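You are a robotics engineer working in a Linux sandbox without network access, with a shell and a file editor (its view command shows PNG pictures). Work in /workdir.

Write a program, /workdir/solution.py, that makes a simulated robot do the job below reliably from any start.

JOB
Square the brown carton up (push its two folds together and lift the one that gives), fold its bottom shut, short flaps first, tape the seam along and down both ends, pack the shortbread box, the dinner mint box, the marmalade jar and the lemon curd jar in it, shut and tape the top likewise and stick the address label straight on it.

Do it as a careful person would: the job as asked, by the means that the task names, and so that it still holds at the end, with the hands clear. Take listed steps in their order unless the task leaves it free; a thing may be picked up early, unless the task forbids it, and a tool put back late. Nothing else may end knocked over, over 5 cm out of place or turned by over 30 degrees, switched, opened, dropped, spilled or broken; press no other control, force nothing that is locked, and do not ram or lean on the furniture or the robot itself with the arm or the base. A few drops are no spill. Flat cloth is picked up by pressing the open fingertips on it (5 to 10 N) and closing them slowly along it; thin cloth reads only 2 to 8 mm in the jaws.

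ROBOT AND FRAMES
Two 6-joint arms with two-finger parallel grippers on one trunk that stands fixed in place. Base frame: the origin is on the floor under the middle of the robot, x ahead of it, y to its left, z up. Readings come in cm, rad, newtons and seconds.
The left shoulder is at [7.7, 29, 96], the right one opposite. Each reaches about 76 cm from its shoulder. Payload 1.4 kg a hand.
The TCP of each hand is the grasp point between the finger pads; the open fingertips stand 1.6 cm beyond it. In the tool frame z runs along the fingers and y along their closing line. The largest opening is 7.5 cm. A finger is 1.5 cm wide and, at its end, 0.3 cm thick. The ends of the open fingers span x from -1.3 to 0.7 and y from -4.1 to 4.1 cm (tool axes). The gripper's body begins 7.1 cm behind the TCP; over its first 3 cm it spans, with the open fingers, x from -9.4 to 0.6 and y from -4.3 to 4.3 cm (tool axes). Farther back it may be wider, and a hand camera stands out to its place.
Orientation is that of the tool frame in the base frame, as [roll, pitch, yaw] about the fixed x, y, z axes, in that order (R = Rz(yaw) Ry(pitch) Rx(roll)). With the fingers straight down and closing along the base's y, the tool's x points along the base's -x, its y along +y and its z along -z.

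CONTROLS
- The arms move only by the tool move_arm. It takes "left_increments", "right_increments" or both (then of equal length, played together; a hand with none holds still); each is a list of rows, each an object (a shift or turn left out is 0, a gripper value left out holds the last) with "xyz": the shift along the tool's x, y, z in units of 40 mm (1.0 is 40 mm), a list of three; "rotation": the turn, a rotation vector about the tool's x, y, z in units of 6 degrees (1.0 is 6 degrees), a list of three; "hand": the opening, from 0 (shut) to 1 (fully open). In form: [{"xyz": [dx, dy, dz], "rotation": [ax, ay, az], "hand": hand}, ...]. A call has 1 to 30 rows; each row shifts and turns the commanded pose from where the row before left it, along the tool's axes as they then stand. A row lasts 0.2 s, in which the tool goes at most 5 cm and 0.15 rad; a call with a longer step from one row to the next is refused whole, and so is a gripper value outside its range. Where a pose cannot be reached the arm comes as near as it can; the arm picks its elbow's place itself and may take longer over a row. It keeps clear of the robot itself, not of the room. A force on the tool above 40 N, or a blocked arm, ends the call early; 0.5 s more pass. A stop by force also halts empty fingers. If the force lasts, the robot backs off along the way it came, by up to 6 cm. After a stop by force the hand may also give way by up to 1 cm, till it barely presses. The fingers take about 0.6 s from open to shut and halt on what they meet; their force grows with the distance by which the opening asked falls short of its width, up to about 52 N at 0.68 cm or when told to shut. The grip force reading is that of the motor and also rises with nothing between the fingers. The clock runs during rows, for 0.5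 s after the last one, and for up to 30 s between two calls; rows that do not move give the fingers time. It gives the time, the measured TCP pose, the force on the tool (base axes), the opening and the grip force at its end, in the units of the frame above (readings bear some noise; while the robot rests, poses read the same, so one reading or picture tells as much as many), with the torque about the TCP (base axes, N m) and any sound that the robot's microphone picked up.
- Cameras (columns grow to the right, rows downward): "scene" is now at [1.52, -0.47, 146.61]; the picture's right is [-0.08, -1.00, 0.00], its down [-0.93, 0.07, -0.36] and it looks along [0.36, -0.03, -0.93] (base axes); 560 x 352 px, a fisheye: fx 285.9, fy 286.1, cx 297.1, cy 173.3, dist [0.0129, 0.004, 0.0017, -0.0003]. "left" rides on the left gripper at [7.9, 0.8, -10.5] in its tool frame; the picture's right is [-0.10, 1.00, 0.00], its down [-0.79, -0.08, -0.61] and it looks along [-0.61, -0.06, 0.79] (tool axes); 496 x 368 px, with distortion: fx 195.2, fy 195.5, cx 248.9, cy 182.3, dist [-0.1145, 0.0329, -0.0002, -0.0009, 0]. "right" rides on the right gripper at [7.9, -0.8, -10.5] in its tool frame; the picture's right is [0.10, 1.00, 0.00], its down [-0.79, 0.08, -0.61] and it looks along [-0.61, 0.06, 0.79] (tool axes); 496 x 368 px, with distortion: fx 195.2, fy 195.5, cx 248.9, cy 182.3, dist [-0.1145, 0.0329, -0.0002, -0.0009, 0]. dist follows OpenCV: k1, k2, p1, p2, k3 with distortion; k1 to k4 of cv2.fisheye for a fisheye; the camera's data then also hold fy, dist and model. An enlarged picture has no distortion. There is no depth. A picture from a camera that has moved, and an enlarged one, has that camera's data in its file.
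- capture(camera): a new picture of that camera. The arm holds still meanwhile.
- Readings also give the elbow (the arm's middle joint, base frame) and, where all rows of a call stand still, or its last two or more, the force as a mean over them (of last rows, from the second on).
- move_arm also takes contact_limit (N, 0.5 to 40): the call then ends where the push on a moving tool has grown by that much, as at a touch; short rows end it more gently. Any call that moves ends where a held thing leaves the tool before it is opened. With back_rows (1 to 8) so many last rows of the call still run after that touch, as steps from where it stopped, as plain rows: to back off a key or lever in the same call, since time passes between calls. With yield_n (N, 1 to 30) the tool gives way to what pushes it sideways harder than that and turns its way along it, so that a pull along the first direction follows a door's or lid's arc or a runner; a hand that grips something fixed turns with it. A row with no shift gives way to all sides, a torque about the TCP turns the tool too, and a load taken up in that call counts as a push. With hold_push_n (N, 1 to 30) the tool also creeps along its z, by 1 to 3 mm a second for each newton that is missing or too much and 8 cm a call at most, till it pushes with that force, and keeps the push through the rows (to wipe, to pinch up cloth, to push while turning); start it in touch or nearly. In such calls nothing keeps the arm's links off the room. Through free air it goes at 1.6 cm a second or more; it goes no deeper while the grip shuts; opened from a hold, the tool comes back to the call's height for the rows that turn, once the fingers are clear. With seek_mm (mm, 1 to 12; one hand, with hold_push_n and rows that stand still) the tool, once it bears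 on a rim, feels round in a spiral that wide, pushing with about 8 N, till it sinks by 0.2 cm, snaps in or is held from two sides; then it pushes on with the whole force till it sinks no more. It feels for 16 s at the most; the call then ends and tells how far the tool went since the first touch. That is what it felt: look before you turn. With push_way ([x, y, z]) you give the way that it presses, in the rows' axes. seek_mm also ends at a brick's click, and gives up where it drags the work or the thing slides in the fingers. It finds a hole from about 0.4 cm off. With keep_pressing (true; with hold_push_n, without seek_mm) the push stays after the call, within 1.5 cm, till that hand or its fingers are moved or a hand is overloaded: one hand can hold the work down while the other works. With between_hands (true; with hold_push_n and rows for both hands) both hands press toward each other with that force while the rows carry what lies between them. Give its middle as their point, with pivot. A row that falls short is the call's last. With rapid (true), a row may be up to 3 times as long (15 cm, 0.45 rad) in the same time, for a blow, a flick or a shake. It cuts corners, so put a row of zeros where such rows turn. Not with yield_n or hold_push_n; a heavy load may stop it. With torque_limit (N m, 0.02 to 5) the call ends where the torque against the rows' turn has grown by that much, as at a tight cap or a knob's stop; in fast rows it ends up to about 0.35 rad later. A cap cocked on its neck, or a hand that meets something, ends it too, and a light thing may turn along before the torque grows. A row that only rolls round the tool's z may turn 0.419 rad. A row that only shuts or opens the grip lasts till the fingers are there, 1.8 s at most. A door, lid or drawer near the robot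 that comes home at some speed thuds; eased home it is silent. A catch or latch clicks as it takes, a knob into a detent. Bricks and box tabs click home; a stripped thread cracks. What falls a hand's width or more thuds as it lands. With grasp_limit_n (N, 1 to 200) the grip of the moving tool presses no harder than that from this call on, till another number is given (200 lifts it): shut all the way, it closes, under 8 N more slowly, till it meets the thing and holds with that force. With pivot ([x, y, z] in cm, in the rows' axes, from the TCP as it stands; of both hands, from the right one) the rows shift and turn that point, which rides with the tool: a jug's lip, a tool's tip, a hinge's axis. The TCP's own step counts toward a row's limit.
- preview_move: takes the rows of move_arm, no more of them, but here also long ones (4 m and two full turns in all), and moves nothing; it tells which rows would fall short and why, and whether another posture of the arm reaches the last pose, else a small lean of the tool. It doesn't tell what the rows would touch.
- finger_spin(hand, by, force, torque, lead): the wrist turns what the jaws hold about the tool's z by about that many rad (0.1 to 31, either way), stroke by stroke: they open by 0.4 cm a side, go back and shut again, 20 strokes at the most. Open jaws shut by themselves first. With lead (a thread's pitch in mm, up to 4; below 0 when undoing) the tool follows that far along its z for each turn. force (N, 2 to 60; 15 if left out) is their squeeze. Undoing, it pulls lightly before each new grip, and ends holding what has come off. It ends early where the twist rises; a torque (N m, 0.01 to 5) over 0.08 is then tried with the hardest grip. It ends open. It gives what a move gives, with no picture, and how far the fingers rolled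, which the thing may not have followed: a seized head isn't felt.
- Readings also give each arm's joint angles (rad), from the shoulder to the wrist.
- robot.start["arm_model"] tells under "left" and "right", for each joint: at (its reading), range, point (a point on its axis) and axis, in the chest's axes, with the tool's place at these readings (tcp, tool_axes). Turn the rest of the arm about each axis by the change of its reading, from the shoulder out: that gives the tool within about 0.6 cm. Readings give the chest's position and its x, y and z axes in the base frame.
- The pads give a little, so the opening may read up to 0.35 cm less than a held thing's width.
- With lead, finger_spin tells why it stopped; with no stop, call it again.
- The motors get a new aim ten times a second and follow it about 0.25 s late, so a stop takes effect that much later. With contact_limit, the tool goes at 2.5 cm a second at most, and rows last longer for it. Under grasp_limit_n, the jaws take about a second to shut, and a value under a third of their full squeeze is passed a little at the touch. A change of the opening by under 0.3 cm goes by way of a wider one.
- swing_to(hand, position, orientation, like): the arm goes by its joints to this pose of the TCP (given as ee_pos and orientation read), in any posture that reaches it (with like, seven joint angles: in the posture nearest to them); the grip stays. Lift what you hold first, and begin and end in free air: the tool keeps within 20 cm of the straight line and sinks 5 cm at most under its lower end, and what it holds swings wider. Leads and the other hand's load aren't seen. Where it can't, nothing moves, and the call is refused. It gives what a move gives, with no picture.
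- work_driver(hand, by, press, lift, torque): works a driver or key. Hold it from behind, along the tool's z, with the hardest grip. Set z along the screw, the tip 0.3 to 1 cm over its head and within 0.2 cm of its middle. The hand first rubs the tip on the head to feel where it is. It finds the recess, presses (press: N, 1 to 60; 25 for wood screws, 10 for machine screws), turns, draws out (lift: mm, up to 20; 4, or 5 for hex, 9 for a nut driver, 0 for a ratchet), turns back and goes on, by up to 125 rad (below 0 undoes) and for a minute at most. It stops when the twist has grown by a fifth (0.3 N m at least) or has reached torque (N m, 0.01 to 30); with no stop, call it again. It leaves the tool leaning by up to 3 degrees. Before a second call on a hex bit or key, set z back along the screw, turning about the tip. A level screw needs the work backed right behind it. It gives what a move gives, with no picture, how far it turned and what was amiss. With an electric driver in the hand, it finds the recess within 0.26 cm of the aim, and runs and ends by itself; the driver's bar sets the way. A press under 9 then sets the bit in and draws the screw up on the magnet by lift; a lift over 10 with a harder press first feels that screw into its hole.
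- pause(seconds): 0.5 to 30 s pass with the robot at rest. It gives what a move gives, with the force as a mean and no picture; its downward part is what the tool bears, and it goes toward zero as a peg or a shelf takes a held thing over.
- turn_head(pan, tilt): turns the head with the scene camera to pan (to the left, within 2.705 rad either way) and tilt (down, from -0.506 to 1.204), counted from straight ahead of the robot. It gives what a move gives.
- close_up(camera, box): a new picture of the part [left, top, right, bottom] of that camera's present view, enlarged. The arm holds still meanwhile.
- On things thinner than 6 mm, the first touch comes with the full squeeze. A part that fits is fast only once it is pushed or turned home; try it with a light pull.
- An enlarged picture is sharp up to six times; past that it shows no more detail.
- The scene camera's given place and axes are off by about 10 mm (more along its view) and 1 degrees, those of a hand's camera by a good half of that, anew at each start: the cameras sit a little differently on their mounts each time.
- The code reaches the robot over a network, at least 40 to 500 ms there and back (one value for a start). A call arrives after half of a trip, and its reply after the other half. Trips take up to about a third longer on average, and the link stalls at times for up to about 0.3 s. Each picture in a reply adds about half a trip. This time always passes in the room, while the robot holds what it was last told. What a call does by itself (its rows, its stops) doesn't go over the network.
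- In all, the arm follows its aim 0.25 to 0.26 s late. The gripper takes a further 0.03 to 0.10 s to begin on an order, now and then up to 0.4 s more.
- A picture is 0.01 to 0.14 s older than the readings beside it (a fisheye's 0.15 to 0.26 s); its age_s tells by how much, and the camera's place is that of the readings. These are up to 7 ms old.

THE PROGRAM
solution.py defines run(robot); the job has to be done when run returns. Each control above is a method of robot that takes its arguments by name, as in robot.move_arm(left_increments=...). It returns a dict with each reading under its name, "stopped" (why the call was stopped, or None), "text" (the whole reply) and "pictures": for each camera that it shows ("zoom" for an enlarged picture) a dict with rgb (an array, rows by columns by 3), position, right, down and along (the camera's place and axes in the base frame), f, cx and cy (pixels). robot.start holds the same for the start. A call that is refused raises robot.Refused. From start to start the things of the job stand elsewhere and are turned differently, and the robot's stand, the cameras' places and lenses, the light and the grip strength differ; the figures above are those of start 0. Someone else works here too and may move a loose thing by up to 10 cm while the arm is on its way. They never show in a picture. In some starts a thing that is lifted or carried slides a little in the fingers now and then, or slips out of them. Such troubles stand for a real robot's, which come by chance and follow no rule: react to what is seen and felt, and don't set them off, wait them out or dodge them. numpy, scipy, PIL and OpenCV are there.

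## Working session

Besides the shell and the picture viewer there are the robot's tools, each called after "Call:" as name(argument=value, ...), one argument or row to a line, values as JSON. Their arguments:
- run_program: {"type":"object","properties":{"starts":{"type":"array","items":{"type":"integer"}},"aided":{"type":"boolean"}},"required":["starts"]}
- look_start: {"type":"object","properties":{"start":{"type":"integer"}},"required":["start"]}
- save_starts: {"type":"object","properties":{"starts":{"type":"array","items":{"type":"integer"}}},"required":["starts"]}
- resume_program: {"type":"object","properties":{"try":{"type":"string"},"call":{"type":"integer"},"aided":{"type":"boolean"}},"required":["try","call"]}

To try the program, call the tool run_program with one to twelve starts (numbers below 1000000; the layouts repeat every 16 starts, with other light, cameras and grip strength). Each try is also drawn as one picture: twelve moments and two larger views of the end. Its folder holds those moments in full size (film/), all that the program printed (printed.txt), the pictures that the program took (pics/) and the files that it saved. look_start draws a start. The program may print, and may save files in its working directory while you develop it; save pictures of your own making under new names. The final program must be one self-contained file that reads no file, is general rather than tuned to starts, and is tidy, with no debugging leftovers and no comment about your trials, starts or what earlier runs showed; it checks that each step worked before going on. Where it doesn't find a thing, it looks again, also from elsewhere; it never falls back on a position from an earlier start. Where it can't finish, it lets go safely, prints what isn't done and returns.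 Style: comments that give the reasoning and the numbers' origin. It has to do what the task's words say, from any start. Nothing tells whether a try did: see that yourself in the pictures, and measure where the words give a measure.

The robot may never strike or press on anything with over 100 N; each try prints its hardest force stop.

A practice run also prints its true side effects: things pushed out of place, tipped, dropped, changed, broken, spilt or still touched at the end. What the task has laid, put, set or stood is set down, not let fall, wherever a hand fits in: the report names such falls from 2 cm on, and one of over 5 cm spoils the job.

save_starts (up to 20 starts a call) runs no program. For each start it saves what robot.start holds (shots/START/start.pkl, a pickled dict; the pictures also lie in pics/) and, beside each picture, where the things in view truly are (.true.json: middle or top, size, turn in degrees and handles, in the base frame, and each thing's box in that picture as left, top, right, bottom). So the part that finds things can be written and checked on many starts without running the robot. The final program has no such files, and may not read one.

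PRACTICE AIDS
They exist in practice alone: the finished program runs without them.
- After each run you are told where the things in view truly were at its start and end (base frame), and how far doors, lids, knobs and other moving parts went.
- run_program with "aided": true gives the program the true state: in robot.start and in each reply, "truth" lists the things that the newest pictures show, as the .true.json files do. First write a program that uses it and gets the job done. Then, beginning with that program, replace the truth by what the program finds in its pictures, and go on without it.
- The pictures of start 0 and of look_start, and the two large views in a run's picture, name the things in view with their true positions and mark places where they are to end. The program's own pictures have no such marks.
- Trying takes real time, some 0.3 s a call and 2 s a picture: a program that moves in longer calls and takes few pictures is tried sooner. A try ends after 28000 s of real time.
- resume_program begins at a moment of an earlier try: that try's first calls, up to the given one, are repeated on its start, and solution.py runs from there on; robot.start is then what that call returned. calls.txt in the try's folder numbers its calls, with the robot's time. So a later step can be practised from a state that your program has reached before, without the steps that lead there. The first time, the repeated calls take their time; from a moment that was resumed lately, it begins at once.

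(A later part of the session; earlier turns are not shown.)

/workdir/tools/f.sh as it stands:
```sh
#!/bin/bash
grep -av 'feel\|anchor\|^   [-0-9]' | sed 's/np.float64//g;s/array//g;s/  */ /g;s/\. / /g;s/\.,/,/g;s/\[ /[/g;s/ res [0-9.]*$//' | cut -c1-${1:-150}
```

Call:
run_program(
  starts=[12,13,14,15,16,17,21,22],
  aided=true,
)

```text
start 12: the program ran to its end; ended at 410 s after 311 calls; force stops 0; side effects: none; picture: runs/071_start12/film.png
truly, at the start (base frame, cm): brown carton middle [49.1, -18.9, 74.2], turned -109.0 degrees; shortbread box middle [58.0, 8.3, 75.8], turned -62.0 degrees; brown carton inside top [44.9, -17.4, 82.8], turned -109.0 degrees; dinner mint box middle [69.6, -26.2, 75.5], turned -175.0 degrees; marmalade jar middle [68.9, 3.4, 77.0], turned -113.0 degrees; lemon curd jar middle [44.4, 5.9, 77.0], turned -15.0 degrees; address label middle [67.6, -37.8, 81.5], turned -102.0 degrees; brown carton back bottom flap middle [34.6, -31.9, 75.2], turned to 0.0 degrees (shut 90.0, open 0.0); microwave timer dial middle [58.0, 31.6, 100.7], turned to 0.0 degrees (shut 0.0, open 300.0); brown carton back wall middle [43.5, -35.0, 75.2], turned to 178.0 degrees (shut 90.0, open 0.0); brown carton front bottom flap middle [40.2, -15.8, 74.2], turned to 0.0 degrees (shut 90.0, open 0.0); microwave power dial middle [58.0, 31.6, 110.4], turned to 180.0 degrees (shut 0.0, open 180.0); brown carton left bottom flap middle [41.8, -12.6, 74.9], turned to 0.0 degrees (shut 90.0, open 0.0); microwave door middle [60.8, 54.6, 105.1], turned to 0.0 degrees (shut 0.0, open 100.0); brown carton left wall middle [50.3, -15.6, 74.9], turned to 2.0 degrees (shut 90.0, open 0.0); brown carton back top flap middle [52.4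, -38.0, 75.2], turned to 0.0 degrees (shut 90.0, open 0.0)
truly, at the end (base frame, cm): brown carton middle [47.1, -14.8, 74.2], turned -101.0 degrees; shortbread box middle [58.0, 8.3, 75.8], turned -62.0 degrees; brown carton inside top [42.7, -14.0, 82.8], turned -101.0 degrees; dinner mint box middle [37.5, 16.1, 75.5], turned -162.0 degrees; marmalade jar middle [68.9, 3.4, 77.0], turned -113.0 degrees; lemon curd jar middle [49.0, 19.9, 77.0], turned -15.0 degrees; address label middle [67.6, -37.8, 81.5], turned -102.0 degrees; brown carton right bottom flap middle [34.4, -33.3, 74.5], turned to -0.1 degrees (shut 90.0, open 0.0); brown carton back bottom flap middle [34.7, -29.7, 75.1], turned to 0.4 degrees (shut 90.0, open 0.0); microwave timer dial middle [58.0, 31.6, 100.7], turned to 0.0 degrees (shut 0.0, open 300.0); microwave power dial middle [58.0, 31.6, 110.4], turned to 180.0 degrees (shut 0.0, open 180.0); brown carton back wall middle [43.9, -31.5, 75.2], turned to 178.0 degrees (shut 90.0, open 0.0); microwave door middle [60.8, 54.6, 105.1], turned to 0.0 degrees (shut 0.0, open 100.0); brown carton back top flap middle [53.1, -33.2, 75.1], turned to 0.4 degrees (shut 90.0, open 0.0); brown carton front bottom flap middle [37.9, -13.0, 74.2], turned to 0.0 degrees (shut 90.0, open 0.0); red tape gun middle [57.5, -53.6, 76.9], turned 0.0 degrees
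truly, parts that move: brown carton back bottom flap turns from 90 (shut) to 0 (open) degrees: 0 at the start, 0 to 0.5 on the way, 0.4 at the end; microwave timer dial turns from 0 (shut) to 300 (open) degrees: 0 at the start, 0 to 0 on the way, 0 at the end; brown carton back wall turns from 90 (shut) to 0 (open) degrees: 178 at the start, 177.8 to 178 on the way, 178 at the end; brown carton front bottom flap turns from 90 (shut) to 0 (open) degrees: 0 at the start, 0 to 0 on the way, 0 at the end; microwave power dial turns from 0 (shut) to 180 (open) degrees: 180 at the start, 180 to 180 on the way, 180 at the end; brown carton left bottom flap turns from 90 (shut) to 0 (open) degrees: 0 at the start, 0 to 0.3 on the way, 0.3 at the end; microwave door turns from 0 (shut) to 100 (open) degrees: 0 at the start, 0 to 0 on the way, 0 at the end; brown carton left wall turns from 90 (shut) to 0 (open) degrees: 2 at the start, 2 to 2.2 on the way, 2 at the end
Trying again: stopped in row 8 (left hand): the arm was blocked; the commanded pose is now the measured one
Trying again: stopped in row 7 (left hand): the arm was blocked (hand on something outside); the commanded pose is now the measured one
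Trying again: stopped in row 17 (left hand): the arm was blocked; the commanded pose is now the measured one
Trying again: stopped in row 8 (left hand): the arm was blocked; the commanded pose is now the measured one
Trying again: stopped in row 6 (left hand): the arm was blocked; the commanded pose is now the measured one
Trying again: stopped in row 7 (left hand): the arm was blocked; the commanded pose is now the measured one
Trying again: stopped in row 8 (left hand): the arm was blocked; the commanded pose is now the measured one
Trying again: stopped in row 17 (left hand): the arm was blocked; the commanded pose is now the measured one
Stopped because stopped in row 7 (left hand): the arm was blocked (hand on something outside); the commanded pose is now the measured one. Not done: square the carton up, stand it on its top, fold the bottom shut, turn the tape gun round, tape the bottom, turn the carton over, pack the shortbread box, pack the dinner mint box, pack the marmalade jar, pack the lemon curd jar, fold the top shut, tape the top, put the tape gun back, stick the label on

start 13: the program ran to its end; ended at 976 s after 458 calls; force stops 0; side effects: none; picture: runs/071_start13/film.png
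truly, at the start (base frame, cm): brown carton middle [42.5, -5.0, 74.2], turned -90.0 degrees; shortbread box middle [48.6, 15.2, 75.8], turned 42.0 degrees; brown carton inside top [38.0, -5.0, 82.8], turned -90.0 degrees; dinner mint box middle [65.8, -5.0, 75.5], turned -11.0 degrees; marmalade jar middle [62.7, 18.8, 77.0], turned 77.0 degrees; lemon curd jar middle [41.0, 27.8, 77.0], turned -74.0 degrees; address label middle [63.5, -28.5, 81.5], turned -90.0 degrees; brown carton front bottom flap middle [33.1, -5.0, 74.2], turned to 0.0 degrees (shut 90.0, open 0.0); brown carton back bottom flap middle [33.1, -22.0, 75.2], turned to 0.0 degrees (shut 90.0, open 0.0); brown carton left bottom flap middle [33.5, -1.5, 74.9], turned to 0.0 degrees (shut 90.0, open 0.0); brown carton back wall middle [42.5, -22.0, 75.2], turned to 178.0 degrees (shut 90.0, open 0.0); brown carton left wall middle [42.5, -1.5, 74.9], turned to 2.0 degrees (shut 90.0, open 0.0); microwave timer dial middle [53.0, 41.7, 100.7], turned to 0.0 degrees (shut 0.0, open 300.0); microwave power dial middle [53.0, 41.7, 110.4], turned to 180.0 degrees (shut 0.0, open 180.0); brown carton front top flap middle [51.9, -5.0, 74.2], turned to 0.0 degrees (shut 90.0, open 0.0); brown carton back top flap middle [51.9, -22.0, 75.2], turned to 0.0 degrees (shut 90.0, open 0.0)
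truly, at the end (base frame, cm): brown carton middle [50.9, 4.0, 79.2], turned -41.0 degrees; brown carton inside top [45.3, -2.6, 74.8], turned -41.0 degrees; lemon curd jar middle [37.1, -0.9, 77.7], turned 7.0 degrees; address label middle [43.6, -5.6, 84.5], turned 49.0 degrees; microwave timer dial middle [53.0, 41.7, 100.7], turned to 0.0 degrees (shut 0.0, open 300.0); microwave power dial middle [53.0, 41.7, 110.4], turned to 180.0 degrees (shut 0.0, open 180.0); red tape gun middle [46.3, -46.8, 76.9], turned 10.0 degrees; microwave door middle [55.8, 64.6, 105.1], turned to 0.0 degrees (shut 0.0, open 100.0); brown carton back wall middle [39.8, -9.3, 79.2], turned to 90.9 degrees (shut 90.0, open 0.0); brown carton back top flap middle [42.7, -6.0, 84.3], turned to 90.0 degrees (shut 90.0, open 0.0); top sink unit drawer middle [59.6, 64.5, 78.8], slid to 0.0 (shut 0.0, open 47.5); brown carton left wall middle [36.1, 5.3, 79.2], turned to 89.1 degrees (shut 90.0, open 0.0); brown carton right top flap middle [51.3, -7.8, 83.9], turned to 89.8 degrees (shut 90.0, open 0.0); brown carton left top flap middle [39.4, 2.5, 83.9], turned to 89.8 degrees (shut 90.0, open 0.0)
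truly, parts that move: brown carton front bottom flap turns from 90 (shut) to 0 (open) degrees: 0 at the start, -1.5 to 90.1 on the way, 90 at the end; brown carton back bottom flap turns from 90 (shut) to 0 (open) degrees: 0 at the start, -1 to 90.3 on the way, 90 at the end; brown carton left bottom flap turns from 90 (shut) to 0 (open) degrees: 0 at the start, 0 to 142.8 on the way, 89.7 at the end; brown carton back wall turns from 90 (shut) to 0 (open) degrees: 178 at the start, 45 to 178 on the way, 90.9 at the end; brown carton left wall turns from 90 (shut) to 0 (open) degrees: 2 at the start, 2 to 135 on the way, 89.1 at the end; microwave timer dial turns from 0 (shut) to 300 (open) degrees: 0 at the start, 0 to 0 on the way, 0 at the end; microwave power dial turns from 0 (shut) to 180 (open) degrees: 180 at the start, 180 to 180 on the way, 180 at the end; brown carton front top flap turns from 90 (shut) to 0 (open) degrees: 0 at the start, -0.1 to 90.3 on the way, 90 at the end
Trying again: the fold did not give
The carton is packed, taped and labelled.

start 14: the program ran to its end; ended at 872 s after 421 calls; force stops 0; side effects: none; picture: runs/071_start14/film.png
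truly, at the start (base frame, cm): brown carton middle [41.8, -2.8, 74.2], turned -89.0 degrees; shortbread box middle [55.4, 18.1, 75.8], turned -160.0 degrees; brown carton inside top [37.3, -2.9, 82.8], turned -89.0 degrees; dinner mint box middle [61.7, 4.0, 75.5], turned -103.0 degrees; marmalade jar middle [69.4, 22.1, 77.0], turned 16.0 degrees; lemon curd jar middle [42.0, 14.7, 77.0], turned -13.0 degrees; address label middle [68.1, -33.0, 81.5], turned -80.0 degrees; brown carton back bottom flap middle [32.6, -19.9, 75.2], turned to 0.0 degrees (shut 90.0, open 0.0); brown carton front bottom flap middle [32.4, -2.9, 74.2], turned to 0.0 degrees (shut 90.0, open 0.0); brown carton left bottom flap middle [32.8, 0.6, 74.9], turned to 0.0 degrees (shut 90.0, open 0.0); brown carton back wall middle [42.0, -19.8, 75.2], turned to 178.0 degrees (shut 90.0, open 0.0); brown carton left wall middle [41.8, 0.7, 74.9], turned to 2.0 degrees (shut 90.0, open 0.0); microwave timer dial middle [58.0, 36.6, 100.7], turned to 0.0 degrees (shut 0.0, open 300.0); microwave power dial middle [58.0, 36.6, 110.4], turned to 180.0 degrees (shut 0.0, open 180.0); microwave door middle [60.8, 59.6, 105.1], turned to 0.0 degrees (shut 0.0, open 100.0); brown carton back top flap middle [51.4, -19.7, 75.2], turned to 0.0 degrees (shut 90.0, open 0.0)
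truly, at the end (base frame, cm): brown carton middle [51.9, -13.5, 79.2], turned -56.0 degrees; marmalade jar middle [52.2, -22.2, 77.7], turned -28.0 degrees; lemon curd jar middle [45.8, -26.3, 77.7], turned -58.0 degrees; address label middle [42.3, -21.1, 84.6], turned 36.0 degrees; brown carton back top flap middle [41.1, -20.9, 84.3], turned to 90.0 degrees (shut 90.0, open 0.0); brown carton back wall middle [37.6, -23.3, 79.2], turned to 90.2 degrees (shut 90.0, open 0.0); microwave timer dial middle [58.0, 36.6, 100.7], turned to 0.0 degrees (shut 0.0, open 300.0); brown carton right top flap middle [49.2, -24.9, 83.9], turned to 89.8 degrees (shut 90.0, open 0.0); microwave power dial middle [58.0, 36.6, 110.4], turned to 180.0 degrees (shut 0.0, open 180.0); brown carton right wall middle [51.6, -28.5, 79.2], turned to 89.8 degrees (shut 90.0, open 0.0); brown carton back bottom flap middle [41.1, -20.9, 74.2], turned to 90.0 degrees (shut 90.0, open 0.0); brown carton front top flap middle [48.3, -15.9, 84.3], turned to 90.1 degrees (shut 90.0, open 0.0); brown carton left top flap middle [40.3, -11.9, 83.9], turned to 89.8 degrees (shut 90.0, open 0.0); brown carton right bottom flap middle [49.2, -24.9, 74.5], turned to 89.7 degrees (shut 90.0, open 0.0); microwave door middle [60.8, 59.6, 105.1], turned to 0.0 degrees (shut 0.0, open 100.0); red tape gun middle [52.4, -52.1, 76.9], turned -6.0 degrees
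truly, parts that move: brown carton back bottom flap turns from 90 (shut) to 0 (open) degrees: 0 at the start, -1.5 to 90.3 on the way, 90 at the end; brown carton front bottom flap turns from 90 (shut) to 0 (open) degrees: 0 at the start, -1.5 to 90.3 on the way, 90 at the end; brown carton left bottom flap turns from 90 (shut) to 0 (open) degrees: 0 at the start, 0 to 148.2 on the way, 89.7 at the end; brown carton back wall turns from 90 (shut) to 0 (open) degrees: 178 at the start, 45 to 178 on the way, 90.2 at the end; brown carton left wall turns from 90 (shut) to 0 (open) degrees: 2 at the start, 2 to 135 on the way, 89.8 at the end; microwave timer dial turns from 0 (shut) to 300 (open) degrees: 0 at the start, 0 to 0 on the way, 0 at the end; microwave power dial turns from 0 (shut) to 180 (open) degrees: 180 at the start, 180 to 180 on the way, 180 at the end; microwave door turns from 0 (shut) to 100 (open) degrees: 0 at the start, 0 to 0 on the way, 0 at the end
Trying again: the fold did not give
The carton is packed, taped and labelled.

start 15: the program ran to its end; ended at 813 s after 371 calls; force stops 0; side effects: none; picture: runs/071_start15/film.png
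truly, at the start (base frame, cm): shortbread box middle [30.9, 7.8, 75.8], turned 163.0 degrees; brown carton inside top [38.7, -12.4, 82.8], turned -98.0 degrees; dinner mint box middle [61.8, 6.4, 75.5], turned -114.0 degrees; marmalade jar middle [57.8, 18.1, 77.0], turned -30.0 degrees; lemon curd jar middle [30.5, 21.3, 77.0], turned 126.0 degrees; address label middle [64.2, -31.6, 81.5], turned -92.0 degrees; brown carton back bottom flap middle [31.4, -28.5, 75.2], turned to 0.0 degrees (shut 90.0, open 0.0); brown carton front bottom flap middle [33.8, -11.7, 74.2], turned to 0.0 degrees (shut 90.0, open 0.0); brown carton left bottom flap middle [34.7, -8.3, 74.9], turned to 0.0 degrees (shut 90.0, open 0.0); brown carton back wall middle [40.7, -29.8, 75.2], turned to 178.0 degrees (shut 90.0, open 0.0); brown carton left wall middle [43.6, -9.5, 74.9], turned to 2.0 degrees (shut 90.0, open 0.0); brown carton back top flap middle [50.0, -31.2, 75.2], turned to 0.0 degrees (shut 90.0, open 0.0); brown carton front top flap middle [52.4, -14.3, 74.2], turned to 0.0 degrees (shut 90.0, open 0.0); brown carton left top flap middle [52.5, -10.8, 74.9], turned to 0.0 degrees (shut 90.0, open 0.0); microwave timer dial middle [48.0, 36.6, 100.7], turned to 0.0 degrees (shut 0.0, open 300.0); microwave power dial middle [48.0, 36.6, 110.4], turned to 180.0 degrees (shut 0.0, open 180.0)
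truly, at the end (base frame, cm): brown carton middle [48.4, -11.9, 79.2], turned -54.0 degrees; marmalade jar middle [39.6, -8.1, 77.7], turned 73.0 degrees; lemon curd jar middle [33.9, -13.3, 77.7], turned -173.0 degrees; address label middle [39.0, -19.8, 84.5], turned 38.0 degrees; microwave timer dial middle [48.0, 36.6, 100.7], turned to 0.0 degrees (shut 0.0, open 300.0); microwave power dial middle [48.0, 36.6, 110.4], turned to 180.0 degrees (shut 0.0, open 180.0); microwave door middle [50.8, 59.6, 105.1], turned to 0.0 degrees (shut 0.0, open 100.0); brown carton back top flap middle [37.9, -19.7, 84.3], turned to 90.1 degrees (shut 90.0, open 0.0); brown carton right top flap middle [46.0, -23.4, 83.9], turned to 89.8 degrees (shut 90.0, open 0.0); brown carton back wall middle [34.4, -22.2, 79.2], turned to 90.6 degrees (shut 90.0, open 0.0); red tape gun middle [42.4, -54.8, 76.9], turned 2.0 degrees; brown carton right wall middle [48.5, -26.9, 79.2], turned to 89.4 degrees (shut 90.0, open 0.0); brown carton front top flap middle [44.9, -14.4, 84.3], turned to 90.1 degrees (shut 90.0, open 0.0); brown carton back bottom flap middle [37.9, -19.7, 74.2], turned to 90.0 degrees (shut 90.0, open 0.0); brown carton left top flap middle [36.8, -10.6, 83.9], turned to 89.8 degrees (shut 90.0, open 0.0); top sink unit drawer middle [54.6, 59.5, 78.8], slid to 0.0 (shut 0.0, open 47.5)
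truly, parts that move: brown carton back bottom flap turns from 90 (shut) to 0 (open) degrees: 0 at the start, -1.5 to 90.3 on the way, 90 at the end; brown carton front bottom flap turns from 90 (shut) to 0 (open) degrees: 0 at the start, -1.5 to 90.3 on the way, 90 at the end; brown carton left bottom flap turns from 90 (shut) to 0 (open) degrees: 0 at the start, 0 to 149.4 on the way, 89.7 at the end; brown carton back wall turns from 90 (shut) to 0 (open) degrees: 178 at the start, 45 to 178 on the way, 90.6 at the end; brown carton left wall turns from 90 (shut) to 0 (open) degrees: 2 at the start, 2 to 135 on the way, 89.4 at the end; brown carton back top flap turns from 90 (shut) to 0 (open) degrees: 0 at the start, 0 to 90.2 on the way, 90.1 at the end; brown carton front top flap turns from 90 (shut) to 0 (open) degrees: 0 at the start, -0.9 to 90.3 on the way, 90.1 at the end; brown carton left top flap turns from 90 (shut) to 0 (open) degrees: 0 at the start, 0 to 113 on the way, 89.8 at the end
The carton is packed, taped and labelled.

start 16: the program ran to its end; ended at 932 s after 447 calls; force stops 0; side effects: none; picture: runs/071_start16/film.png
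truly, at the start (base frame, cm): brown carton middle [47.5, 0.0, 74.2], turned -90.0 degrees; shortbread box middle [65.5, 14.0, 75.8], turned 95.0 degrees; brown carton inside top [43.0, 0.0, 82.8], turned -90.0 degrees; dinner mint box middle [66.2, -5.2, 75.5], turned 116.0 degrees; marmalade jar middle [49.9, 34.3, 77.0], turned 111.0 degrees; lemon curd jar middle [41.6, 35.6, 77.0], turned -94.0 degrees; address label middle [68.5, -23.5, 81.5], turned -90.0 degrees; microwave timer dial middle [58.0, 46.6, 100.7], turned to 0.0 degrees (shut 0.0, open 300.0); red tape gun middle [51.4, -41.6, 76.9], turned 10.0 degrees; brown carton right bottom flap middle [38.5, -20.5, 74.5], turned to -0.0 degrees (shut 90.0, open 0.0); microwave power dial middle [58.0, 46.6, 110.4], turned to 180.0 degrees (shut 0.0, open 180.0); brown carton back bottom flap middle [38.1, -17.0, 75.2], turned to 0.0 degrees (shut 90.0, open 0.0); brown carton back wall middle [47.5, -17.0, 75.2], turned to 178.0 degrees (shut 90.0, open 0.0); microwave door middle [60.8, 69.6, 105.1], turned to 0.0 degrees (shut 0.0, open 100.0)
truly, at the end (base frame, cm): brown carton middle [52.3, 5.5, 79.2], turned -35.0 degrees; lemon curd jar middle [39.0, -0.4, 77.7], turned -11.0 degrees; address label middle [45.8, -4.6, 84.5], turned 54.0 degrees; microwave timer dial middle [58.0, 46.6, 100.7], turned to 0.0 degrees (shut 0.0, open 300.0); microwave power dial middle [58.0, 46.6, 110.4], turned to 180.0 degrees (shut 0.0, open 180.0); red tape gun middle [51.2, -41.9, 76.9], turned 10.0 degrees; microwave door middle [60.8, 69.6, 105.1], turned to 0.0 degrees (shut 0.0, open 100.0); brown carton back wall middle [42.3, -8.7, 79.2], turned to 90.3 degrees (shut 90.0, open 0.0); brown carton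 left wall middle [37.4, 5.5, 79.2], turned to 89.7 degrees (shut 90.0, open 0.0); brown carton back top flap middle [44.8, -5.2, 84.3], turned to 90.0 degrees (shut 90.0, open 0.0); brown carton left top flap middle [40.9, 3.0, 83.9], turned to 89.8 degrees (shut 90.0, open 0.0)
truly, parts that move: microwave timer dial turns from 0 (shut) to 300 (open) degrees: 0 at the start, 0 to 0 on the way, 0 at the end; brown carton right bottom flap turns from 90 (shut) to 0 (open) degrees: -0 at the start, -0 to 145 on the way, 89.7 at the end; microwave power dial turns from 0 (shut) to 180 (open) degrees: 180 at the start, 180 to 180 on the way, 180 at the end; brown carton back bottom flap turns from 90 (shut) to 0 (open) degrees: 0 at the start, -1.5 to 90.3 on the way, 90 at the end; brown carton back wall turns from 90 (shut) to 0 (open) degrees: 178 at the start, 45 to 178 on the way, 90.3 at the end; microwave door turns from 0 (shut) to 100 (open) degrees: 0 at the start, 0 to 0 on the way, 0 at the end; brown carton left top flap turns from 90 (shut) to 0 (open) degrees: 0 at the start, 0 to 113.1 on the way, 89.8 at the end; brown carton front top flap turns from 90 (shut) to 0 (open) degrees: 0 at the start, -0.5 to 90.3 on the way, 90 at the end
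Trying again: stopped in row 3 (left hand): the held thing left the tool; the commanded pose is now the measured one
The carton is packed, taped and labelled.

start 17: the program ran to its end; ended at 522 s after 330 calls; force stops 0; side effects: none; picture: runs/071_start17/film.png
truly, at the start (base frame, cm): brown carton middle [29.8, -2.9, 74.2], turned -79.0 degrees; shortbread box middle [52.0, 7.8, 75.8], turned 9.0 degrees; brown carton inside top [25.4, -3.8, 82.8], turned -79.0 degrees; dinner mint box middle [53.9, 29.1, 75.5], turned 102.0 degrees; marmalade jar middle [28.0, 18.0, 77.0], turned -62.0 degrees; lemon curd jar middle [40.3, 28.2, 77.0], turned -79.0 degrees; address label middle [52.8, -22.5, 81.5], turned -97.0 degrees; brown carton back wall middle [33.2, -19.5, 75.2], turned to 178.0 degrees (shut 90.0, open 0.0); brown carton back bottom flap middle [24.0, -21.4, 75.2], turned to 0.0 degrees (shut 90.0, open 0.0); brown carton back top flap middle [42.4, -17.7, 75.2], turned to 0.0 degrees (shut 90.0, open 0.0); brown carton left wall middle [29.1, 0.5, 74.9], turned to 2.0 degrees (shut 90.0, open 0.0); brown carton front bottom flap middle [20.6, -4.8, 74.2], turned to 0.0 degrees (shut 90.0, open 0.0); brown carton front top flap middle [39.0, -1.0, 74.2], turned to 0.0 degrees (shut 90.0, open 0.0); brown carton left bottom flap middle [20.3, -1.2, 74.9], turned to 0.0 degrees (shut 90.0, open 0.0); brown carton left top flap middle [37.9, 2.3, 74.9], turned to 0.0 degrees (shut 90.0, open 0.0); microwave power dial middle [43.0, 46.7, 110.4], turned to 180.0 degrees (shut 0.0, open 180.0)
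truly, at the end (base frame, cm): brown carton middle [23.8, -7.4, 87.6], turned -65.0 degrees; shortbread box middle [48.3, 16.5, 75.8], turned -20.0 degrees; brown carton inside top [31.7, -3.8, 92.1], turned -65.0 degrees; dinner mint box middle [53.9, 29.1, 75.5], turned 102.0 degrees; marmalade jar middle [30.4, 24.4, 77.0], turned -66.0 degrees; lemon curd jar middle [40.3, 28.2, 77.0], turned -79.0 degrees; address label middle [52.8, -22.5, 81.5], turned -97.0 degrees; microwave timer dial middle [43.0, 46.7, 100.7], turned to 0.0 degrees (shut 0.0, open 300.0); microwave power dial middle [43.0, 46.7, 110.4], turned to 180.0 degrees (shut 0.0, open 180.0); brown carton right bottom flap middle [37.4, -19.1, 96.6], turned to 0.7 degrees (shut 90.0, open 0.0); brown carton right wall middle [37.4, -19.2, 87.6], turned to 60.3 degrees (shut 90.0, open 0.0); red tape gun middle [41.5, -45.6, 76.9], turned 18.0 degrees; microwave door middle [45.8, 69.6, 105.1], turned to 0.0 degrees (shut 0.0, open 100.0); brown carton right top flap middle [37.4, -19.1, 78.7], turned to 1.0 degrees (shut 90.0, open 0.0); brown carton back bottom flap middle [41.1, -8.8, 97.0], turned to 0.0 degrees (shut 90.0, open 0.0); brown carton front bottom flap middle [23.8, -7.4, 97.0], turned to 0.2 degrees (shut 90.0, open 0.0)
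truly, parts that move: brown carton back wall turns from 90 (shut) to 0 (open) degrees: 178 at the start, 45 to 178 on the way, 119.7 at the end; brown carton back bottom flap turns from 90 (shut) to 0 (open) degrees: 0 at the start, 0 to 0 on the way, 0 at the end; brown carton back top flap turns from 90 (shut) to 0 (open) degrees: 0 at the start, -1 to 1.1 on the way, 0.8 at the end; brown carton left wall turns from 90 (shut) to 0 (open) degrees: 2 at the start, 2 to 135 on the way, 60.3 at the end; brown carton front bottom flap turns from 90 (shut) to 0 (open) degrees: 0 at the start, -0.5 to 0.6 on the way, 0.2 at the end; brown carton front top flap turns from 90 (shut) to 0 (open) degrees: 0 at the start, -0.4 to 1.3 on the way, -0.4 at the end; brown carton left bottom flap turns from 90 (shut) to 0 (open) degrees: 0 at the start, 0 to 8 on the way, 1.1 at the end; brown carton left top flap turns from 90 (shut) to 0 (open) degrees: 0 at the start, 0 to 2.6 on the way, 1 at the end
Trying again: stopped in row 5 (left hand): the held thing left the tool; the commanded pose is now the measured one
Trying again: the fold did not give
Trying again: the fold did not give
Trying again: the fold did not give
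Trying again: the carton would not stand up square
Trying again: the carton would not stand up square
Stopped because the carton would not stand up square. Not done: stand it on its top, fold the bottom shut, turn the tape gun round, tape the bottom, turn the carton over, pack the shortbread box, pack the dinner mint box, pack the marmalade jar, pack the lemon curd jar, fold the top shut, tape the top, put the tape gun back, stick the label on

start 21: the program ran to its end; ended at 1065 s after 508 calls; force stops 0; side effects: none; picture: runs/071_start21/film.png
truly, at the start (base frame, cm): shortbread box middle [57.0, 5.1, 75.8], turned -64.0 degrees; brown carton inside top [36.5, -11.7, 82.8], turned -108.0 degrees; dinner mint box middle [59.6, -24.6, 75.5], turned 108.0 degrees; marmalade jar middle [31.9, 11.4, 77.0], turned 9.0 degrees; lemon curd jar middle [45.8, 7.7, 77.0], turned -3.0 degrees; address label middle [58.1, -38.3, 81.5], turned -103.0 degrees; brown carton back bottom flap middle [26.5, -26.3, 75.2], turned to 0.0 degrees (shut 90.0, open 0.0); brown carton back wall middle [35.4, -29.2, 75.2], turned to 178.0 degrees (shut 90.0, open 0.0); brown carton left bottom flap middle [33.3, -6.9, 74.9], turned to 0.0 degrees (shut 90.0, open 0.0); brown carton front bottom flap middle [31.8, -10.1, 74.2], turned to 0.0 degrees (shut 90.0, open 0.0); brown carton back top flap middle [44.3, -32.1, 75.2], turned to 0.0 degrees (shut 90.0, open 0.0); microwave timer dial middle [48.0, 31.6, 100.7], turned to 0.0 degrees (shut 0.0, open 300.0); brown carton left wall middle [41.8, -9.7, 74.9], turned to 2.0 degrees (shut 90.0, open 0.0); microwave power dial middle [48.0, 31.6, 110.4], turned to 180.0 degrees (shut 0.0, open 180.0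); brown carton front top flap middle [49.7, -16.0, 74.2], turned to 0.0 degrees (shut 90.0, open 0.0); brown carton left top flap middle [50.4, -12.6, 74.9], turned to 0.0 degrees (shut 90.0, open 0.0)
truly, at the end (base frame, cm): brown carton middle [50.6, -3.2, 79.2], turned -48.0 degrees; marmalade jar middle [52.4, -12.2, 77.7], turned 33.0 degrees; lemon curd jar middle [46.9, -17.2, 77.7], turned 54.0 degrees; address label middle [42.3, -11.6, 84.5], turned 43.0 degrees; microwave timer dial middle [48.0, 31.6, 100.7], turned to 0.0 degrees (shut 0.0, open 300.0); microwave power dial middle [48.0, 31.6, 110.4], turned to 180.0 degrees (shut 0.0, open 180.0); microwave door middle [50.8, 54.6, 105.1], turned to 0.0 degrees (shut 0.0, open 100.0); red tape gun middle [44.6, -57.5, 76.9], turned -8.0 degrees; brown carton back wall middle [37.8, -14.9, 79.2], turned to 90.3 degrees (shut 90.0, open 0.0); top sink unit drawer middle [54.6, 54.5, 78.8], slid to 0.0 (shut 0.0, open 47.5); brown carton back top flap middle [41.0, -12.0, 84.3], turned to 89.8 degrees (shut 90.0, open 0.0); brown carton right top flap middle [49.5, -14.9, 83.9], turned to 89.7 degrees (shut 90.0, open 0.0); label feeder middle [60.7, -38.8, 77.7], turned -103.0 degrees; microwave turntable middle [67.3, 53.7, 95.8], turned to 0.0 degrees (shut 0.0, open 90.0); brown carton right wall middle [52.4, -18.1, 79.2], turned to 89.7 degrees (shut 90.0, open 0.0); brown carton back bottom flap middle [41.0, -12.0, 74.2], turned to 90.0 degrees (shut 90.0, open 0.0)
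truly, parts that move: brown carton back bottom flap turns from 90 (shut) to 0 (open) degrees: 0 at the start, 0 to 90.3 on the way, 90 at the end; brown carton back wall turns from 90 (shut) to 0 (open) degrees: 178 at the start, 45 to 178 on the way, 90.3 at the end; brown carton left bottom flap turns from 90 (shut) to 0 (open) degrees: 0 at the start, 0 to 143.8 on the way, 89.7 at the end; brown carton front bottom flap turns from 90 (shut) to 0 (open) degrees: 0 at the start, 0 to 90.2 on the way, 90 at the end; brown carton back top flap turns from 90 (shut) to 0 (open) degrees: 0 at the start, -0.9 to 89.8 on the way, 89.8 at the end; microwave timer dial turns from 0 (shut) to 300 (open) degrees: 0 at the start, 0 to 0 on the way, 0 at the end; brown carton left wall turns from 90 (shut) to 0 (open) degrees: 2 at the start, 2 to 135 on the way, 89.7 at the end; microwave power dial turns from 0 (shut) to 180 (open) degrees: 180 at the start, 180 to 180 on the way, 180 at the end
Trying again: stopped in row 7 (left hand): the arm was blocked (hand on something outside); the commanded pose is now the measured one
Trying again: stopped in row 7 (left hand): the arm was blocked (hand on something outside); the commanded pose is now the measured one
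Trying again: stopped in row 7 (left hand): the arm was blocked (hand on something outside); the commanded pose is now the measured one
Trying again: stopped in row 17 (left hand): the arm was blocked (hand on something outside); the commanded pose is now the measured one
The carton is packed, taped and labelled.

start 22: the program ran to its end; ended at 946 s after 426 calls; force stops 1, the hardest at 40 N; side effects: none; picture: runs/071_start22/film.png
truly, at the start (base frame, cm): brown carton middle [42.5, 0.0, 74.2], turned -90.0 degrees; shortbread box middle [60.8, 22.1, 75.8], turned -116.0 degrees; brown carton inside top [38.0, 0.0, 82.8], turned -90.0 degrees; dinner mint box middle [62.2, 9.3, 75.5], turned -116.0 degrees; marmalade jar middle [32.8, 25.0, 77.0], turned 98.0 degrees; lemon curd jar middle [50.6, 20.5, 77.0], turned 170.0 degrees; address label middle [63.5, -23.5, 81.5], turned -90.0 degrees; brown carton left bottom flap middle [33.5, 3.5, 74.9], turned to 0.0 degrees (shut 90.0, open 0.0); red tape gun middle [46.4, -41.6, 76.9], turned 10.0 degrees; brown carton left wall middle [42.5, 3.5, 74.9], turned to 2.0 degrees (shut 90.0, open 0.0); brown carton front bottom flap middle [33.1, 0.0, 74.2], turned to 0.0 degrees (shut 90.0, open 0.0); microwave timer dial middle [53.0, 46.6, 100.7], turned to 0.0 degrees (shut 0.0, open 300.0); brown carton right bottom flap middle [33.5, -20.5, 74.5], turned to -0.0 degrees (shut 90.0, open 0.0); brown carton left top flap middle [51.5, 3.5, 74.9], turned to 0.0 degrees (shut 90.0, open 0.0); microwave power dial middle [53.0, 46.6, 110.4], turned to 180.0 degrees (shut 0.0, open 180.0); brown carton back bottom flap middle [33.1, -17.0, 75.2], turned to 0.0 degrees (shut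 90.0, open 0.0)
truly, at the end (base frame, cm): brown carton middle [50.4, 8.7, 79.2], turned -36.0 degrees; address label middle [63.5, -23.5, 81.5], turned -90.0 degrees; microwave timer dial middle [53.0, 46.6, 100.7], turned to 0.0 degrees (shut 0.0, open 300.0); microwave power dial middle [53.0, 46.6, 110.4], turned to 180.0 degrees (shut 0.0, open 180.0); red tape gun middle [50.8, -39.2, 78.6], turned 65.0 degrees; microwave door middle [55.8, 69.6, 105.1], turned to 0.0 degrees (shut 0.0, open 100.0); brown carton left wall middle [35.5, 8.7, 79.2], turned to 89.7 degrees (shut 90.0, open 0.0); brown carton left top flap middle [39.0, 6.2, 83.9], turned to 89.9 degrees (shut 90.0, open 0.0); brown carton front top flap middle [47.9, 5.2, 84.3], turned to 90.2 degrees (shut 90.0, open 0.0); brown carton back wall middle [40.3, -5.4, 79.2], turned to 90.3 degrees (shut 90.0, open 0.0)
truly, parts that move: brown carton left bottom flap turns from 90 (shut) to 0 (open) degrees: 0 at the start, 0 to 149.5 on the way, 89.7 at the end; brown carton left wall turns from 90 (shut) to 0 (open) degrees: 2 at the start, 2 to 135 on the way, 89.7 at the end; brown carton front bottom flap turns from 90 (shut) to 0 (open) degrees: 0 at the start, 0 to 90.3 on the way, 90 at the end; microwave timer dial turns from 0 (shut) to 300 (open) degrees: 0 at the start, 0 to 0 on the way, 0 at the end; brown carton right bottom flap turns from 90 (shut) to 0 (open) degrees: -0 at the start, -0 to 140 on the way, 89.7 at the end; brown carton left top flap turns from 90 (shut) to 0 (open) degrees: 0 at the start, -1.5 to 114.8 on the way, 89.9 at the end; microwave power dial turns from 0 (shut) to 180 (open) degrees: 180 at the start, 180 to 180 on the way, 180 at the end; brown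 carton back bottom flap turns from 90 (shut) to 0 (open) degrees: 0 at the start, 0 to 90.3 on the way, 90 at the end
Trying again: stopped in row 2 (right hand): the force on the tool passed its limit at 40 N (the readings are from after the stop); the commanded pose is now the measured one
Trying again: the tape gun is not in the hand
Stopped because the gun was not found. Not done: put the tape gun back, stick the label on
```

```bash
cd /workdir; cp -r s3 s3_bak_1040; echo "## 22"; grep -a -A24 'ckpt 12' runs/071_start22/log.txt | sed 's/| C.*//' | tools/f.sh 130; echo "## 17"; grep -a -A60 'ckpt 1 ' runs/071_start17/log.txt | grep -a 'carry\|see#\|clamped' | sed 's/| err.* a/a/;s/ bot.*//' | tools/f.sh 100 | head -24
```

```text
## 22
== ckpt 12 call 360 t 846.7
 thing 363 gun 0.56 [50.4 -38.5 76.9] [1 -1.1 -1.7] (54.0, 36)
 gun hover 0.59 [-0 0 -0.]
STOP 367 stopped in row 2 (right hand): the force on the tool passed its limit at 40 N (t [0.0, 0.0]
AGAIN put_gun_back stopped in row 2 (right hand): the force on the tool passed its limit at 40 N (the readings are from after the 
 see#372 0.93 [45.4 1.8 78.8] 144 n1 a90 [90, 83, 99, 88] | err [0 0.1 -0.4] -0 a90 [90, 83, 90, 88]
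 thing 375 gun 0.5 [50.9 -39.4 76.9] [1 -1.3 -1.7] (59.0, 36)
 thing 379 gun 0.5 [50.9 -39.4 76.9] [1 -1.3 -1.7] (59.0, 36)
 gun hover 0.54 [-0 0 -0.]
 thing 385 gun 0.5 [50.9 -39.4 76.9] [1 -1.3 -1.7] (59.0, 36)
gun gap 0.0
AGAIN put_gun_back the tape gun is not in the hand
 see#393 0.94 [45.4 1.7 78.8] 144 n1 a90 [90, 83, 100, 88] | err [0 0.1 -0.4] -0 a90 [90, 83, 90, 88]
 thing 403 gun 0.48 [49.8 -39.5 76.9] [-1 -0.3 -1.7] (65.0, 35)
 thing 413 gun 0.5 [49.9 -39.5 76.9] [-0.9 -0.3 -1.7] (65.0, 35)
 gun hover 0.44 [1.7 -0.8 -0 ]
 thing 425 gun 0.49 [49.9 -39.5 76.9] [-0.9 -0.3 -1.7] (65.0, 35)
FAILED the gun was not found
## 17
carry [34 0 82.7] 83 0.09 [0, 7.5]
clamped [([-1.1, 11 , 0.4]), ([0.8, -11.5, -0.6])] | C[31.7, -8.7, 77.0] y-80.0 t12 wall 56
 see#191 0.95 [34 -0.6 82.1] 89 n0 a70 [2, 2, 1, 2] a70 [1, 1, 0, 2]
carry [34 0 87.6] 87 0.11 [0, 7.5]
clamped [([0.3, 12.1, 0.1]), ([0.6, -12.6, -0.3])] | C[34.3, 1.8, 74.2] y-88.0 t0 wall 70
 see#199 0.82 [31.5 -0.1 87.3] 112 n1 a60 [2, 0, 0, -1] a60 [1, 1, 0, -1]
carry [36 -8 87.3] 90 0.18 [0, 7.5]
clamped [([-3.8, 10.9, 0.2]), ([5 , -11.2, -0.6])] | C[21.8, -3.7, 87.6] y-62.0 t90 wall 79
 see#205 0.91 [30 -6.3 87.3] 116 n1 a61 [2, 1, 0, -1] a61 [1, 1, 0, -1]
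carry [36 -8 87.3] 90 0.18 [0, 7.5]
clamped [([-4.4, 10.6, 1.3]), ([5.9, -11.4, -0.4])] | C[21.7, -10.5, 87.6] y-64.0 t90 wall 85
 see#211 0.91 [30.2 -8.1 87.3] 116 n1 a60 [2, -1, -1, 0] a61 [1, 1, 0, 0]
carry [36 -8 87.3] 90 0.18 [0, 7.5]
clamped [([-4.3, 10.5, 1.3]), ([5.9, -11.5, -0.4])] | C[21.8, -12.3, 87.6] y-63.0 t90 wall 83
 see#217 0.92 [30.2 -8.1 87.3] 115 n1 a59 [2, -1, -1, 0] a60 [1, 1, 0, 0]
carry [36 -8 87.3] 90 0.18 [0, 7.5]
clamped [([-4.2, 10.5, 1.4]), ([5.8, -11.6, -0.4])] | C[21.7, -12.3, 87.6] y-64.0 t90 wall 83
 see#223 0.91 [30.2 -8 87.3] 116 n1 a59 [2, -1, -1, 0] a60 [1, 1, 0, 0]
carry [36 -8 87.3] 90 0.18 [0, 7.5]
clamped [([-4.3, 10.4, 1.4]), ([5.9, -11.6, -0.4])] | C[21.8, -12.2, 87.6] y-63.0 t90 wall 82
 see#229 0.92 [30.3 -8.1 87.3] 116 n1 a59 [2, -1, -1, 0] a60 [1, 1, 0, 0]
 see#233 0.92 [30.3 -8.1 87.3] 116 n1 a59 [2, -1, -1, 0] a60 [2, 1, 0, 0]
carry [38 -8 87.3] 90 0.18 [0, 7.5]
clamped [([-4.6, 10.3, 1.3]), ([6 , -11.5, -0.4])] | C[21.9, -12.4, 87.6] y-62.0 t90 wall 82
```

```bash
cd /workdir; cat s3/g_2tape.py; grep -a -A60 'ckpt 11' runs/071_start22/log.txt | grep -a -B60 'ckpt 12' | grep -av '^roll\|preview\|heard' | sed 's/| C.*//' | tools/f.sh 130 | tail -7; grep -a 'gun' runs/071_start22/log.txt | head -8 | tools/f.sh 120
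```

```text
    # ------------------------------------------------------------ the tape gun

    def gun_grip(self, roller, R, backward):
        """The right hand's posture on the handle of the lying gun, and its shortfall. Taping needs the
        hand the other way round (backward) than the wrist can take it where it lies at first."""
        turn = rot(Y, -12) @ rot(Z, 180) if backward else I3
        return fit_pose('right', roller + R @ GUN_GRIP, ZERO, R @ turn @ DOWN, weight=20 * I3)

    def gun_pose(self, roller, R, push=ZERO, weight=GUN_WEIGHT):
        """The command that puts the held gun's roller at a point, bearing the gun and pushing."""
        _, at, axes = self.holds['right']
        q = fit_pose('right', roller, at, R @ axes.T, spare=0.08)[0]
        return pressing('right', q, push + Z * weight, at, cross(R @ GUN_MASS_AT, Z * weight) / 100)

    def take_gun(self, backward):
        b = self.b
        self.see('gun')
        for _ in range(3):
            # It may be moved while the arm is on its way.
            roller, R = self.poses['gun']
            q = self.gun_grip(roller, R, backward)[0]
            b.travel({'right': offset('right', q, Z * 8)}, 6)
            support, now, axes = self.eye.confirm('gun', roller, R)
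            note('  gun hover', support, now - roller)
            if support > 0.55 and norm(now + axes @ GUN_GRIP - roller - R @ GUN_GRIP) < 1.2:
                break
            self.rest()
            self.see('gun')
            if norm(self.poses['gun'][0] - roller) < 0.6:
                b.travel({'right': offset('right', q, Z * 8)}, 6)
                break
        b.move({'right': line('right', b.told['right'], -Z * 8)}, speed=9)
        b.grip('right', 0, grasp_limit_n=200)
        note('gun gap', b.gap('right'))
        if not 1.5 < b.gap('right') < 3.8 and not DRY:
            b.grip('right', 6)
            raise Failed('the tape gun is not in the hand')
        self.hold('right', 'gun', roller, R)
        b.move({'right': [self.gun_pose(roller, R), self.gun_pose(roller + Z * 5, R)]}, speed=10)

    def lay_gun(self, roller, R):
        b = self.b
        b.travel({'right': self.gun_pose(roller + Z * 5, R)})
        self.see_held_gun()
        self.poses['gun'] = roller, R
        # A stop here means that the table has taken it over.
        with suppress(Stopped):
            b.move({'right': [self.gun_pose(roller + Z * 1.5, R), self.gun_pose(roller, R),
                              self.gun_pose(roller - Z * 0.3, R, weight=0)]}, speed=5)
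        self.release('right', 6)
        b.shift({'right': Z * 9})
        self.rest(['right'])

    def see_held_gun(self):
        found = self.eye.held_gun(*self.held('right'))
        told_gun(self, found)
        if found[0] > 0.6:
            self.hold('right', 'gun', *found[1:])

    def gun_stand(self):
        """A free place, well right of the carton, where the gun lies turned so that the hand can take it either way."""
        home, R0 = self.poses['gun']
        gauge, best = self.room.gauge(ignore=['gun', 'table']), (-99, None)
        for turn in range(20, 81, 6):
            R = rot(Z, turn) @ R0
            for dx in range(-16, 9, 3):
                for dy in range(-8, 13, 2):
                    roller = home + R0 @ GUN_MIDDLE + V(dx, dy, 0) - R @ GUN_MIDDLE
                    body = carried(GUN, roller, R)
                    if min(body[:, 0].min() - self.eye.front, body[:, 1].min() - self.eye.side) < 1:
                        continue
                    score = min(gauge(body).min(), 5) - 0.02 * turn - 0.1 * (roller + R @ GUN_MASS_AT)[1]
                    if score < best[0]:
                        continue
                    grip = R @ rot(Y, -12) @ rot(Z, 180) @ DOWN
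                    q, slack = solve('right', roller + R @ GUN_GRIP, grip)
                    score += 40 * min(slack.min() - 0.2, 0) + min(gauge(spheres('right', q, 6)).min() - 3, 0) * 2
                    if score > best[0]:
                        best = (score, (roller, R))
        note('stand', best[0], best[1][0], azimuth(best[1][1][:, 0]))
        return best[1]

    def turn_gun(self):
        self.take_gun(False)
        self.gun_home = self.gun_home or self.poses['gun']
        self.lay_gun(*self.gun_stand())

    def put_gun_back(self):
        self.take_gun(False)
        self.lay_gun(*self.gun_home)
        self.see('gun')
        (roller, R), (home, R0) = self.poses['gun'], self.gun_home
        expect(norm(roller - home + (R - R0) @ GUN_MIDDLE) < 3 and R[:, 0] @ R0[:, 0] > cos(18), 'the tape gun is not back in its place')

    # ------------------------------------------------------------ taping

    def shut_flaps(self):
        """The left hand lays a finger level across both long flaps' edges and takes them down."""
        b, c = self.b, self.c
        way = rot(Z, 108) @ c.u

        def pose(z, force=0.0):
            q = fit_pose('left', c.at(7, 0.5, z), FINGER_EDGE + V(-0.8, 0, -0.8), camera_in(way, 40),
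                         weight=np.array([8 * cross(way, Z), 2 * way, Z]))[0]
            return pressing('left', q, -Z * force, FINGER_EDGE)

        top = 0.8 + FLAP * cos(min(c.flaps['far'], c.flaps['near'], 45))
        b.travel({'left': pose(top + 4)}, 0)
        b.move({'left': [pose(top), pose(3.6, 4), pose(2.2, 6), pose(0.9, 8), pose(0.8, 15)]}, speed=6)
        self.place_carton(c.but(**SHUT))
        note('shut', b.point('left') - c.at(7), b.pose('left')[1].T @ Z * 10, azimuth(b.pose('left')[1][:, 2]) - azimuth(c.u), state(b))

    def taping_pose(self, u, z, lean, push=ZERO):
        return self.gun_pose(self.c.at(u, 0, z), gun_axes(self.c, lean), push)

    def roll(self, *keys, speed=6, look=False):
        self.b.move({'right': [self.taping_pose(*key) for key in keys]}, speed=speed)
        told_roll(self, keys[-1], look)
        if look:
            self.see_held_gun()

    def bear(self, way, at):
        """The roller has met the carton: along that direction it is at a known point."""
        roller, R = self.held('right')
        self.hold('right', 'gun', roller + way * np.clip((at - roller) @ way, -1.5, 1.5), R)

    def hold_far_side(self):
        """Move the left hand off the seam onto the far flap, 2.5 cm clear of the gun's way. Bearing on
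        the middle of the far wall, it keeps the carton from turning under the roller's push."""
        b, c = self.b, self.c
        q = fit_pose('left', c.at(4.5, 6.5, 0.9), TIP, camera_in(rot(Z, 116) @ c.u, 66))[0]
        b.shift({'left': Z * 3.5})
        b.travel({'left': offset('left', q, Z * 3)}, 3)
        b.move({'left': [pressing('left', q, -Z * 4), pressing('left', q, -Z * 15)]}, speed=8)

    def tape(self):
        """Roll one strip up the right end, along the seam and down the left end. The tape sticks
        where the roller presses with over 3 N, and the blade cuts it where it meets the card."""
        b = self.b
        self.to_work(3)
        self.rest()
        self.take_gun(True)
        b.travel({'right': self.taping_pose(-19, 2, 110)})
        self.see_held_gun()
        self.shut_flaps()
        self.see_carton(still=True)
        self.run_tape()

    def run_tape(self):
        b, c = self.b, self.c
        u, wall, top = c.u, LENGTH / 2 + CARD + ROLLER_R, 0.4 + ROLLER_R
        self.roll((-17, -1, 110), (-16.5, -5, 110), look=True)
        self.roll((-15, -5, 110), look=True)
        # At the roller the arm gives 1 to 1.5 cm for each newton, so the push is only raised once
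        # it is in touch, and is let off before each edge.
        self.roll((-wall, -5, 110, u * 2))
        self.bear(u, c.at(-wall))
        self.roll((-wall, -5, 110, u * 5.5), (-wall, -3, 108, u * 5.5 + Z), (-wall, -1.2, 103, u * 5.5 + Z))
        self.roll((-wall - 0.2, -0.8, 103), (-wall, top + 0.3, 90), (-10.6, top + 0.6, 78), look=True)
        self.roll((-10.4, top, 78, -Z * 2))
        self.bear(Z, c.at(z=top))
        self.roll((-10.4, top, 78, -Z * 6.5), (-8, top, 78, u - Z * 8), (-3, top, 80, u - Z * 8), look=True)
        self.hold_far_side()
        # Down the left end the handle is kept low, so that the blade stays off the card, but it has
        # to pass over the left elbow.
        for low in range(43, 58, 3):
            over = [(11, top + 0.3, 64), (wall, top + 0.3, low + 10), (wall + 0.4, -0.9, low)]
            down = [(wall, -1, low, -u * 5.5), (wall, -4.2, low, -u * 5.5 - Z)]
            if b.allowed('right', [self.taping_pose(k[0] + 0.5, *k[1:]) for k in over + down]):
                break
        self.roll((3, top, 78, u - Z * 8))
        self.roll((8, top, 72, u - Z * 7), (10.8, top, 66, -Z * 6))
        self.roll(*over, look=True)
        self.roll((wall, -1, low, -u * 2))
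        self.bear(u, c.at(wall))
        self.roll(*down)
        for lean in range(low + 7, 90, 7):
            self.roll((wall, -4.2, lean, -u * 5))
            if 'snap' in str(b.last.get('heard')):
                break
        else:
            expect(False, 'the tape was not cut')
        self.roll((wall + 1.5, -4, lean), (wall + 3, -2, 70), (wall + 3, 7, 85), speed=12)
        b.travel({'right': self.taping_pose(-19, 8, 100)})
        b.shift({'left': Z * 5})
        self.rest(['left'])
        self.lay_gun(*self.poses['gun'])
        shares = self.eye.tape(self.see_carton(c.but(far=45, near=45)))
        note('tape', shares)
        expect(min(self.c.flaps.values()) > 80, 'the flaps did not stay shut')
        expect(shares[0] > 0.7, 'the tape does not cover the seam')
 gun 0.78 moved [-0.3 0 0.1] [-0 1 0.] err [0.3 0.1 -0.6]
 gun 0.83 moved [0.3 0.1 -0.1] [0 -0 1.] err [0.3 0.1 -0.9]
 gun 0.76 moved [-0.6 -0 -0.2] [-1 -1 -1.] err [0.4 -0.1 -0.3]
 gun 0.94 moved [-0.4 1.3 -0.1] [-1 -1 -1.] err [0.1 0.1 -0.2]
 see#359 0.94 [45.4 1.8 78.8] 144 n1 a90 [90, 84, 97, 89] | err [0 0.1 -0.4] -0 a90 [90, 84, 90, 89]
tape [1.0, 1.0]
== ckpt 12 call 360 t 846.7
 gun hover 0.94 [-0 -0 -0.]
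gun gap 2.19
 gun 0.97 moved [-0.2 0.6 -0.4] [-2 0 1.] err [-0.1 0.2 -0.2]
 gun hover 0.91 [0 0 0.]
gun gap 2.19
 gun 0.85 moved [0.5 -0.4 -1 ] [-2 -1 -1.] err [0.2 0.1 -0.2]
 gun 0.86 moved [0.2 -0.3 -0.1] [-0 -0 -0.] err [0.3 -0.1 -0.5]
 gun 0.85 moved [0.1 -0 -0.1] [-0 -0 -0.] err [0.3 -0.1 -0.4]
```

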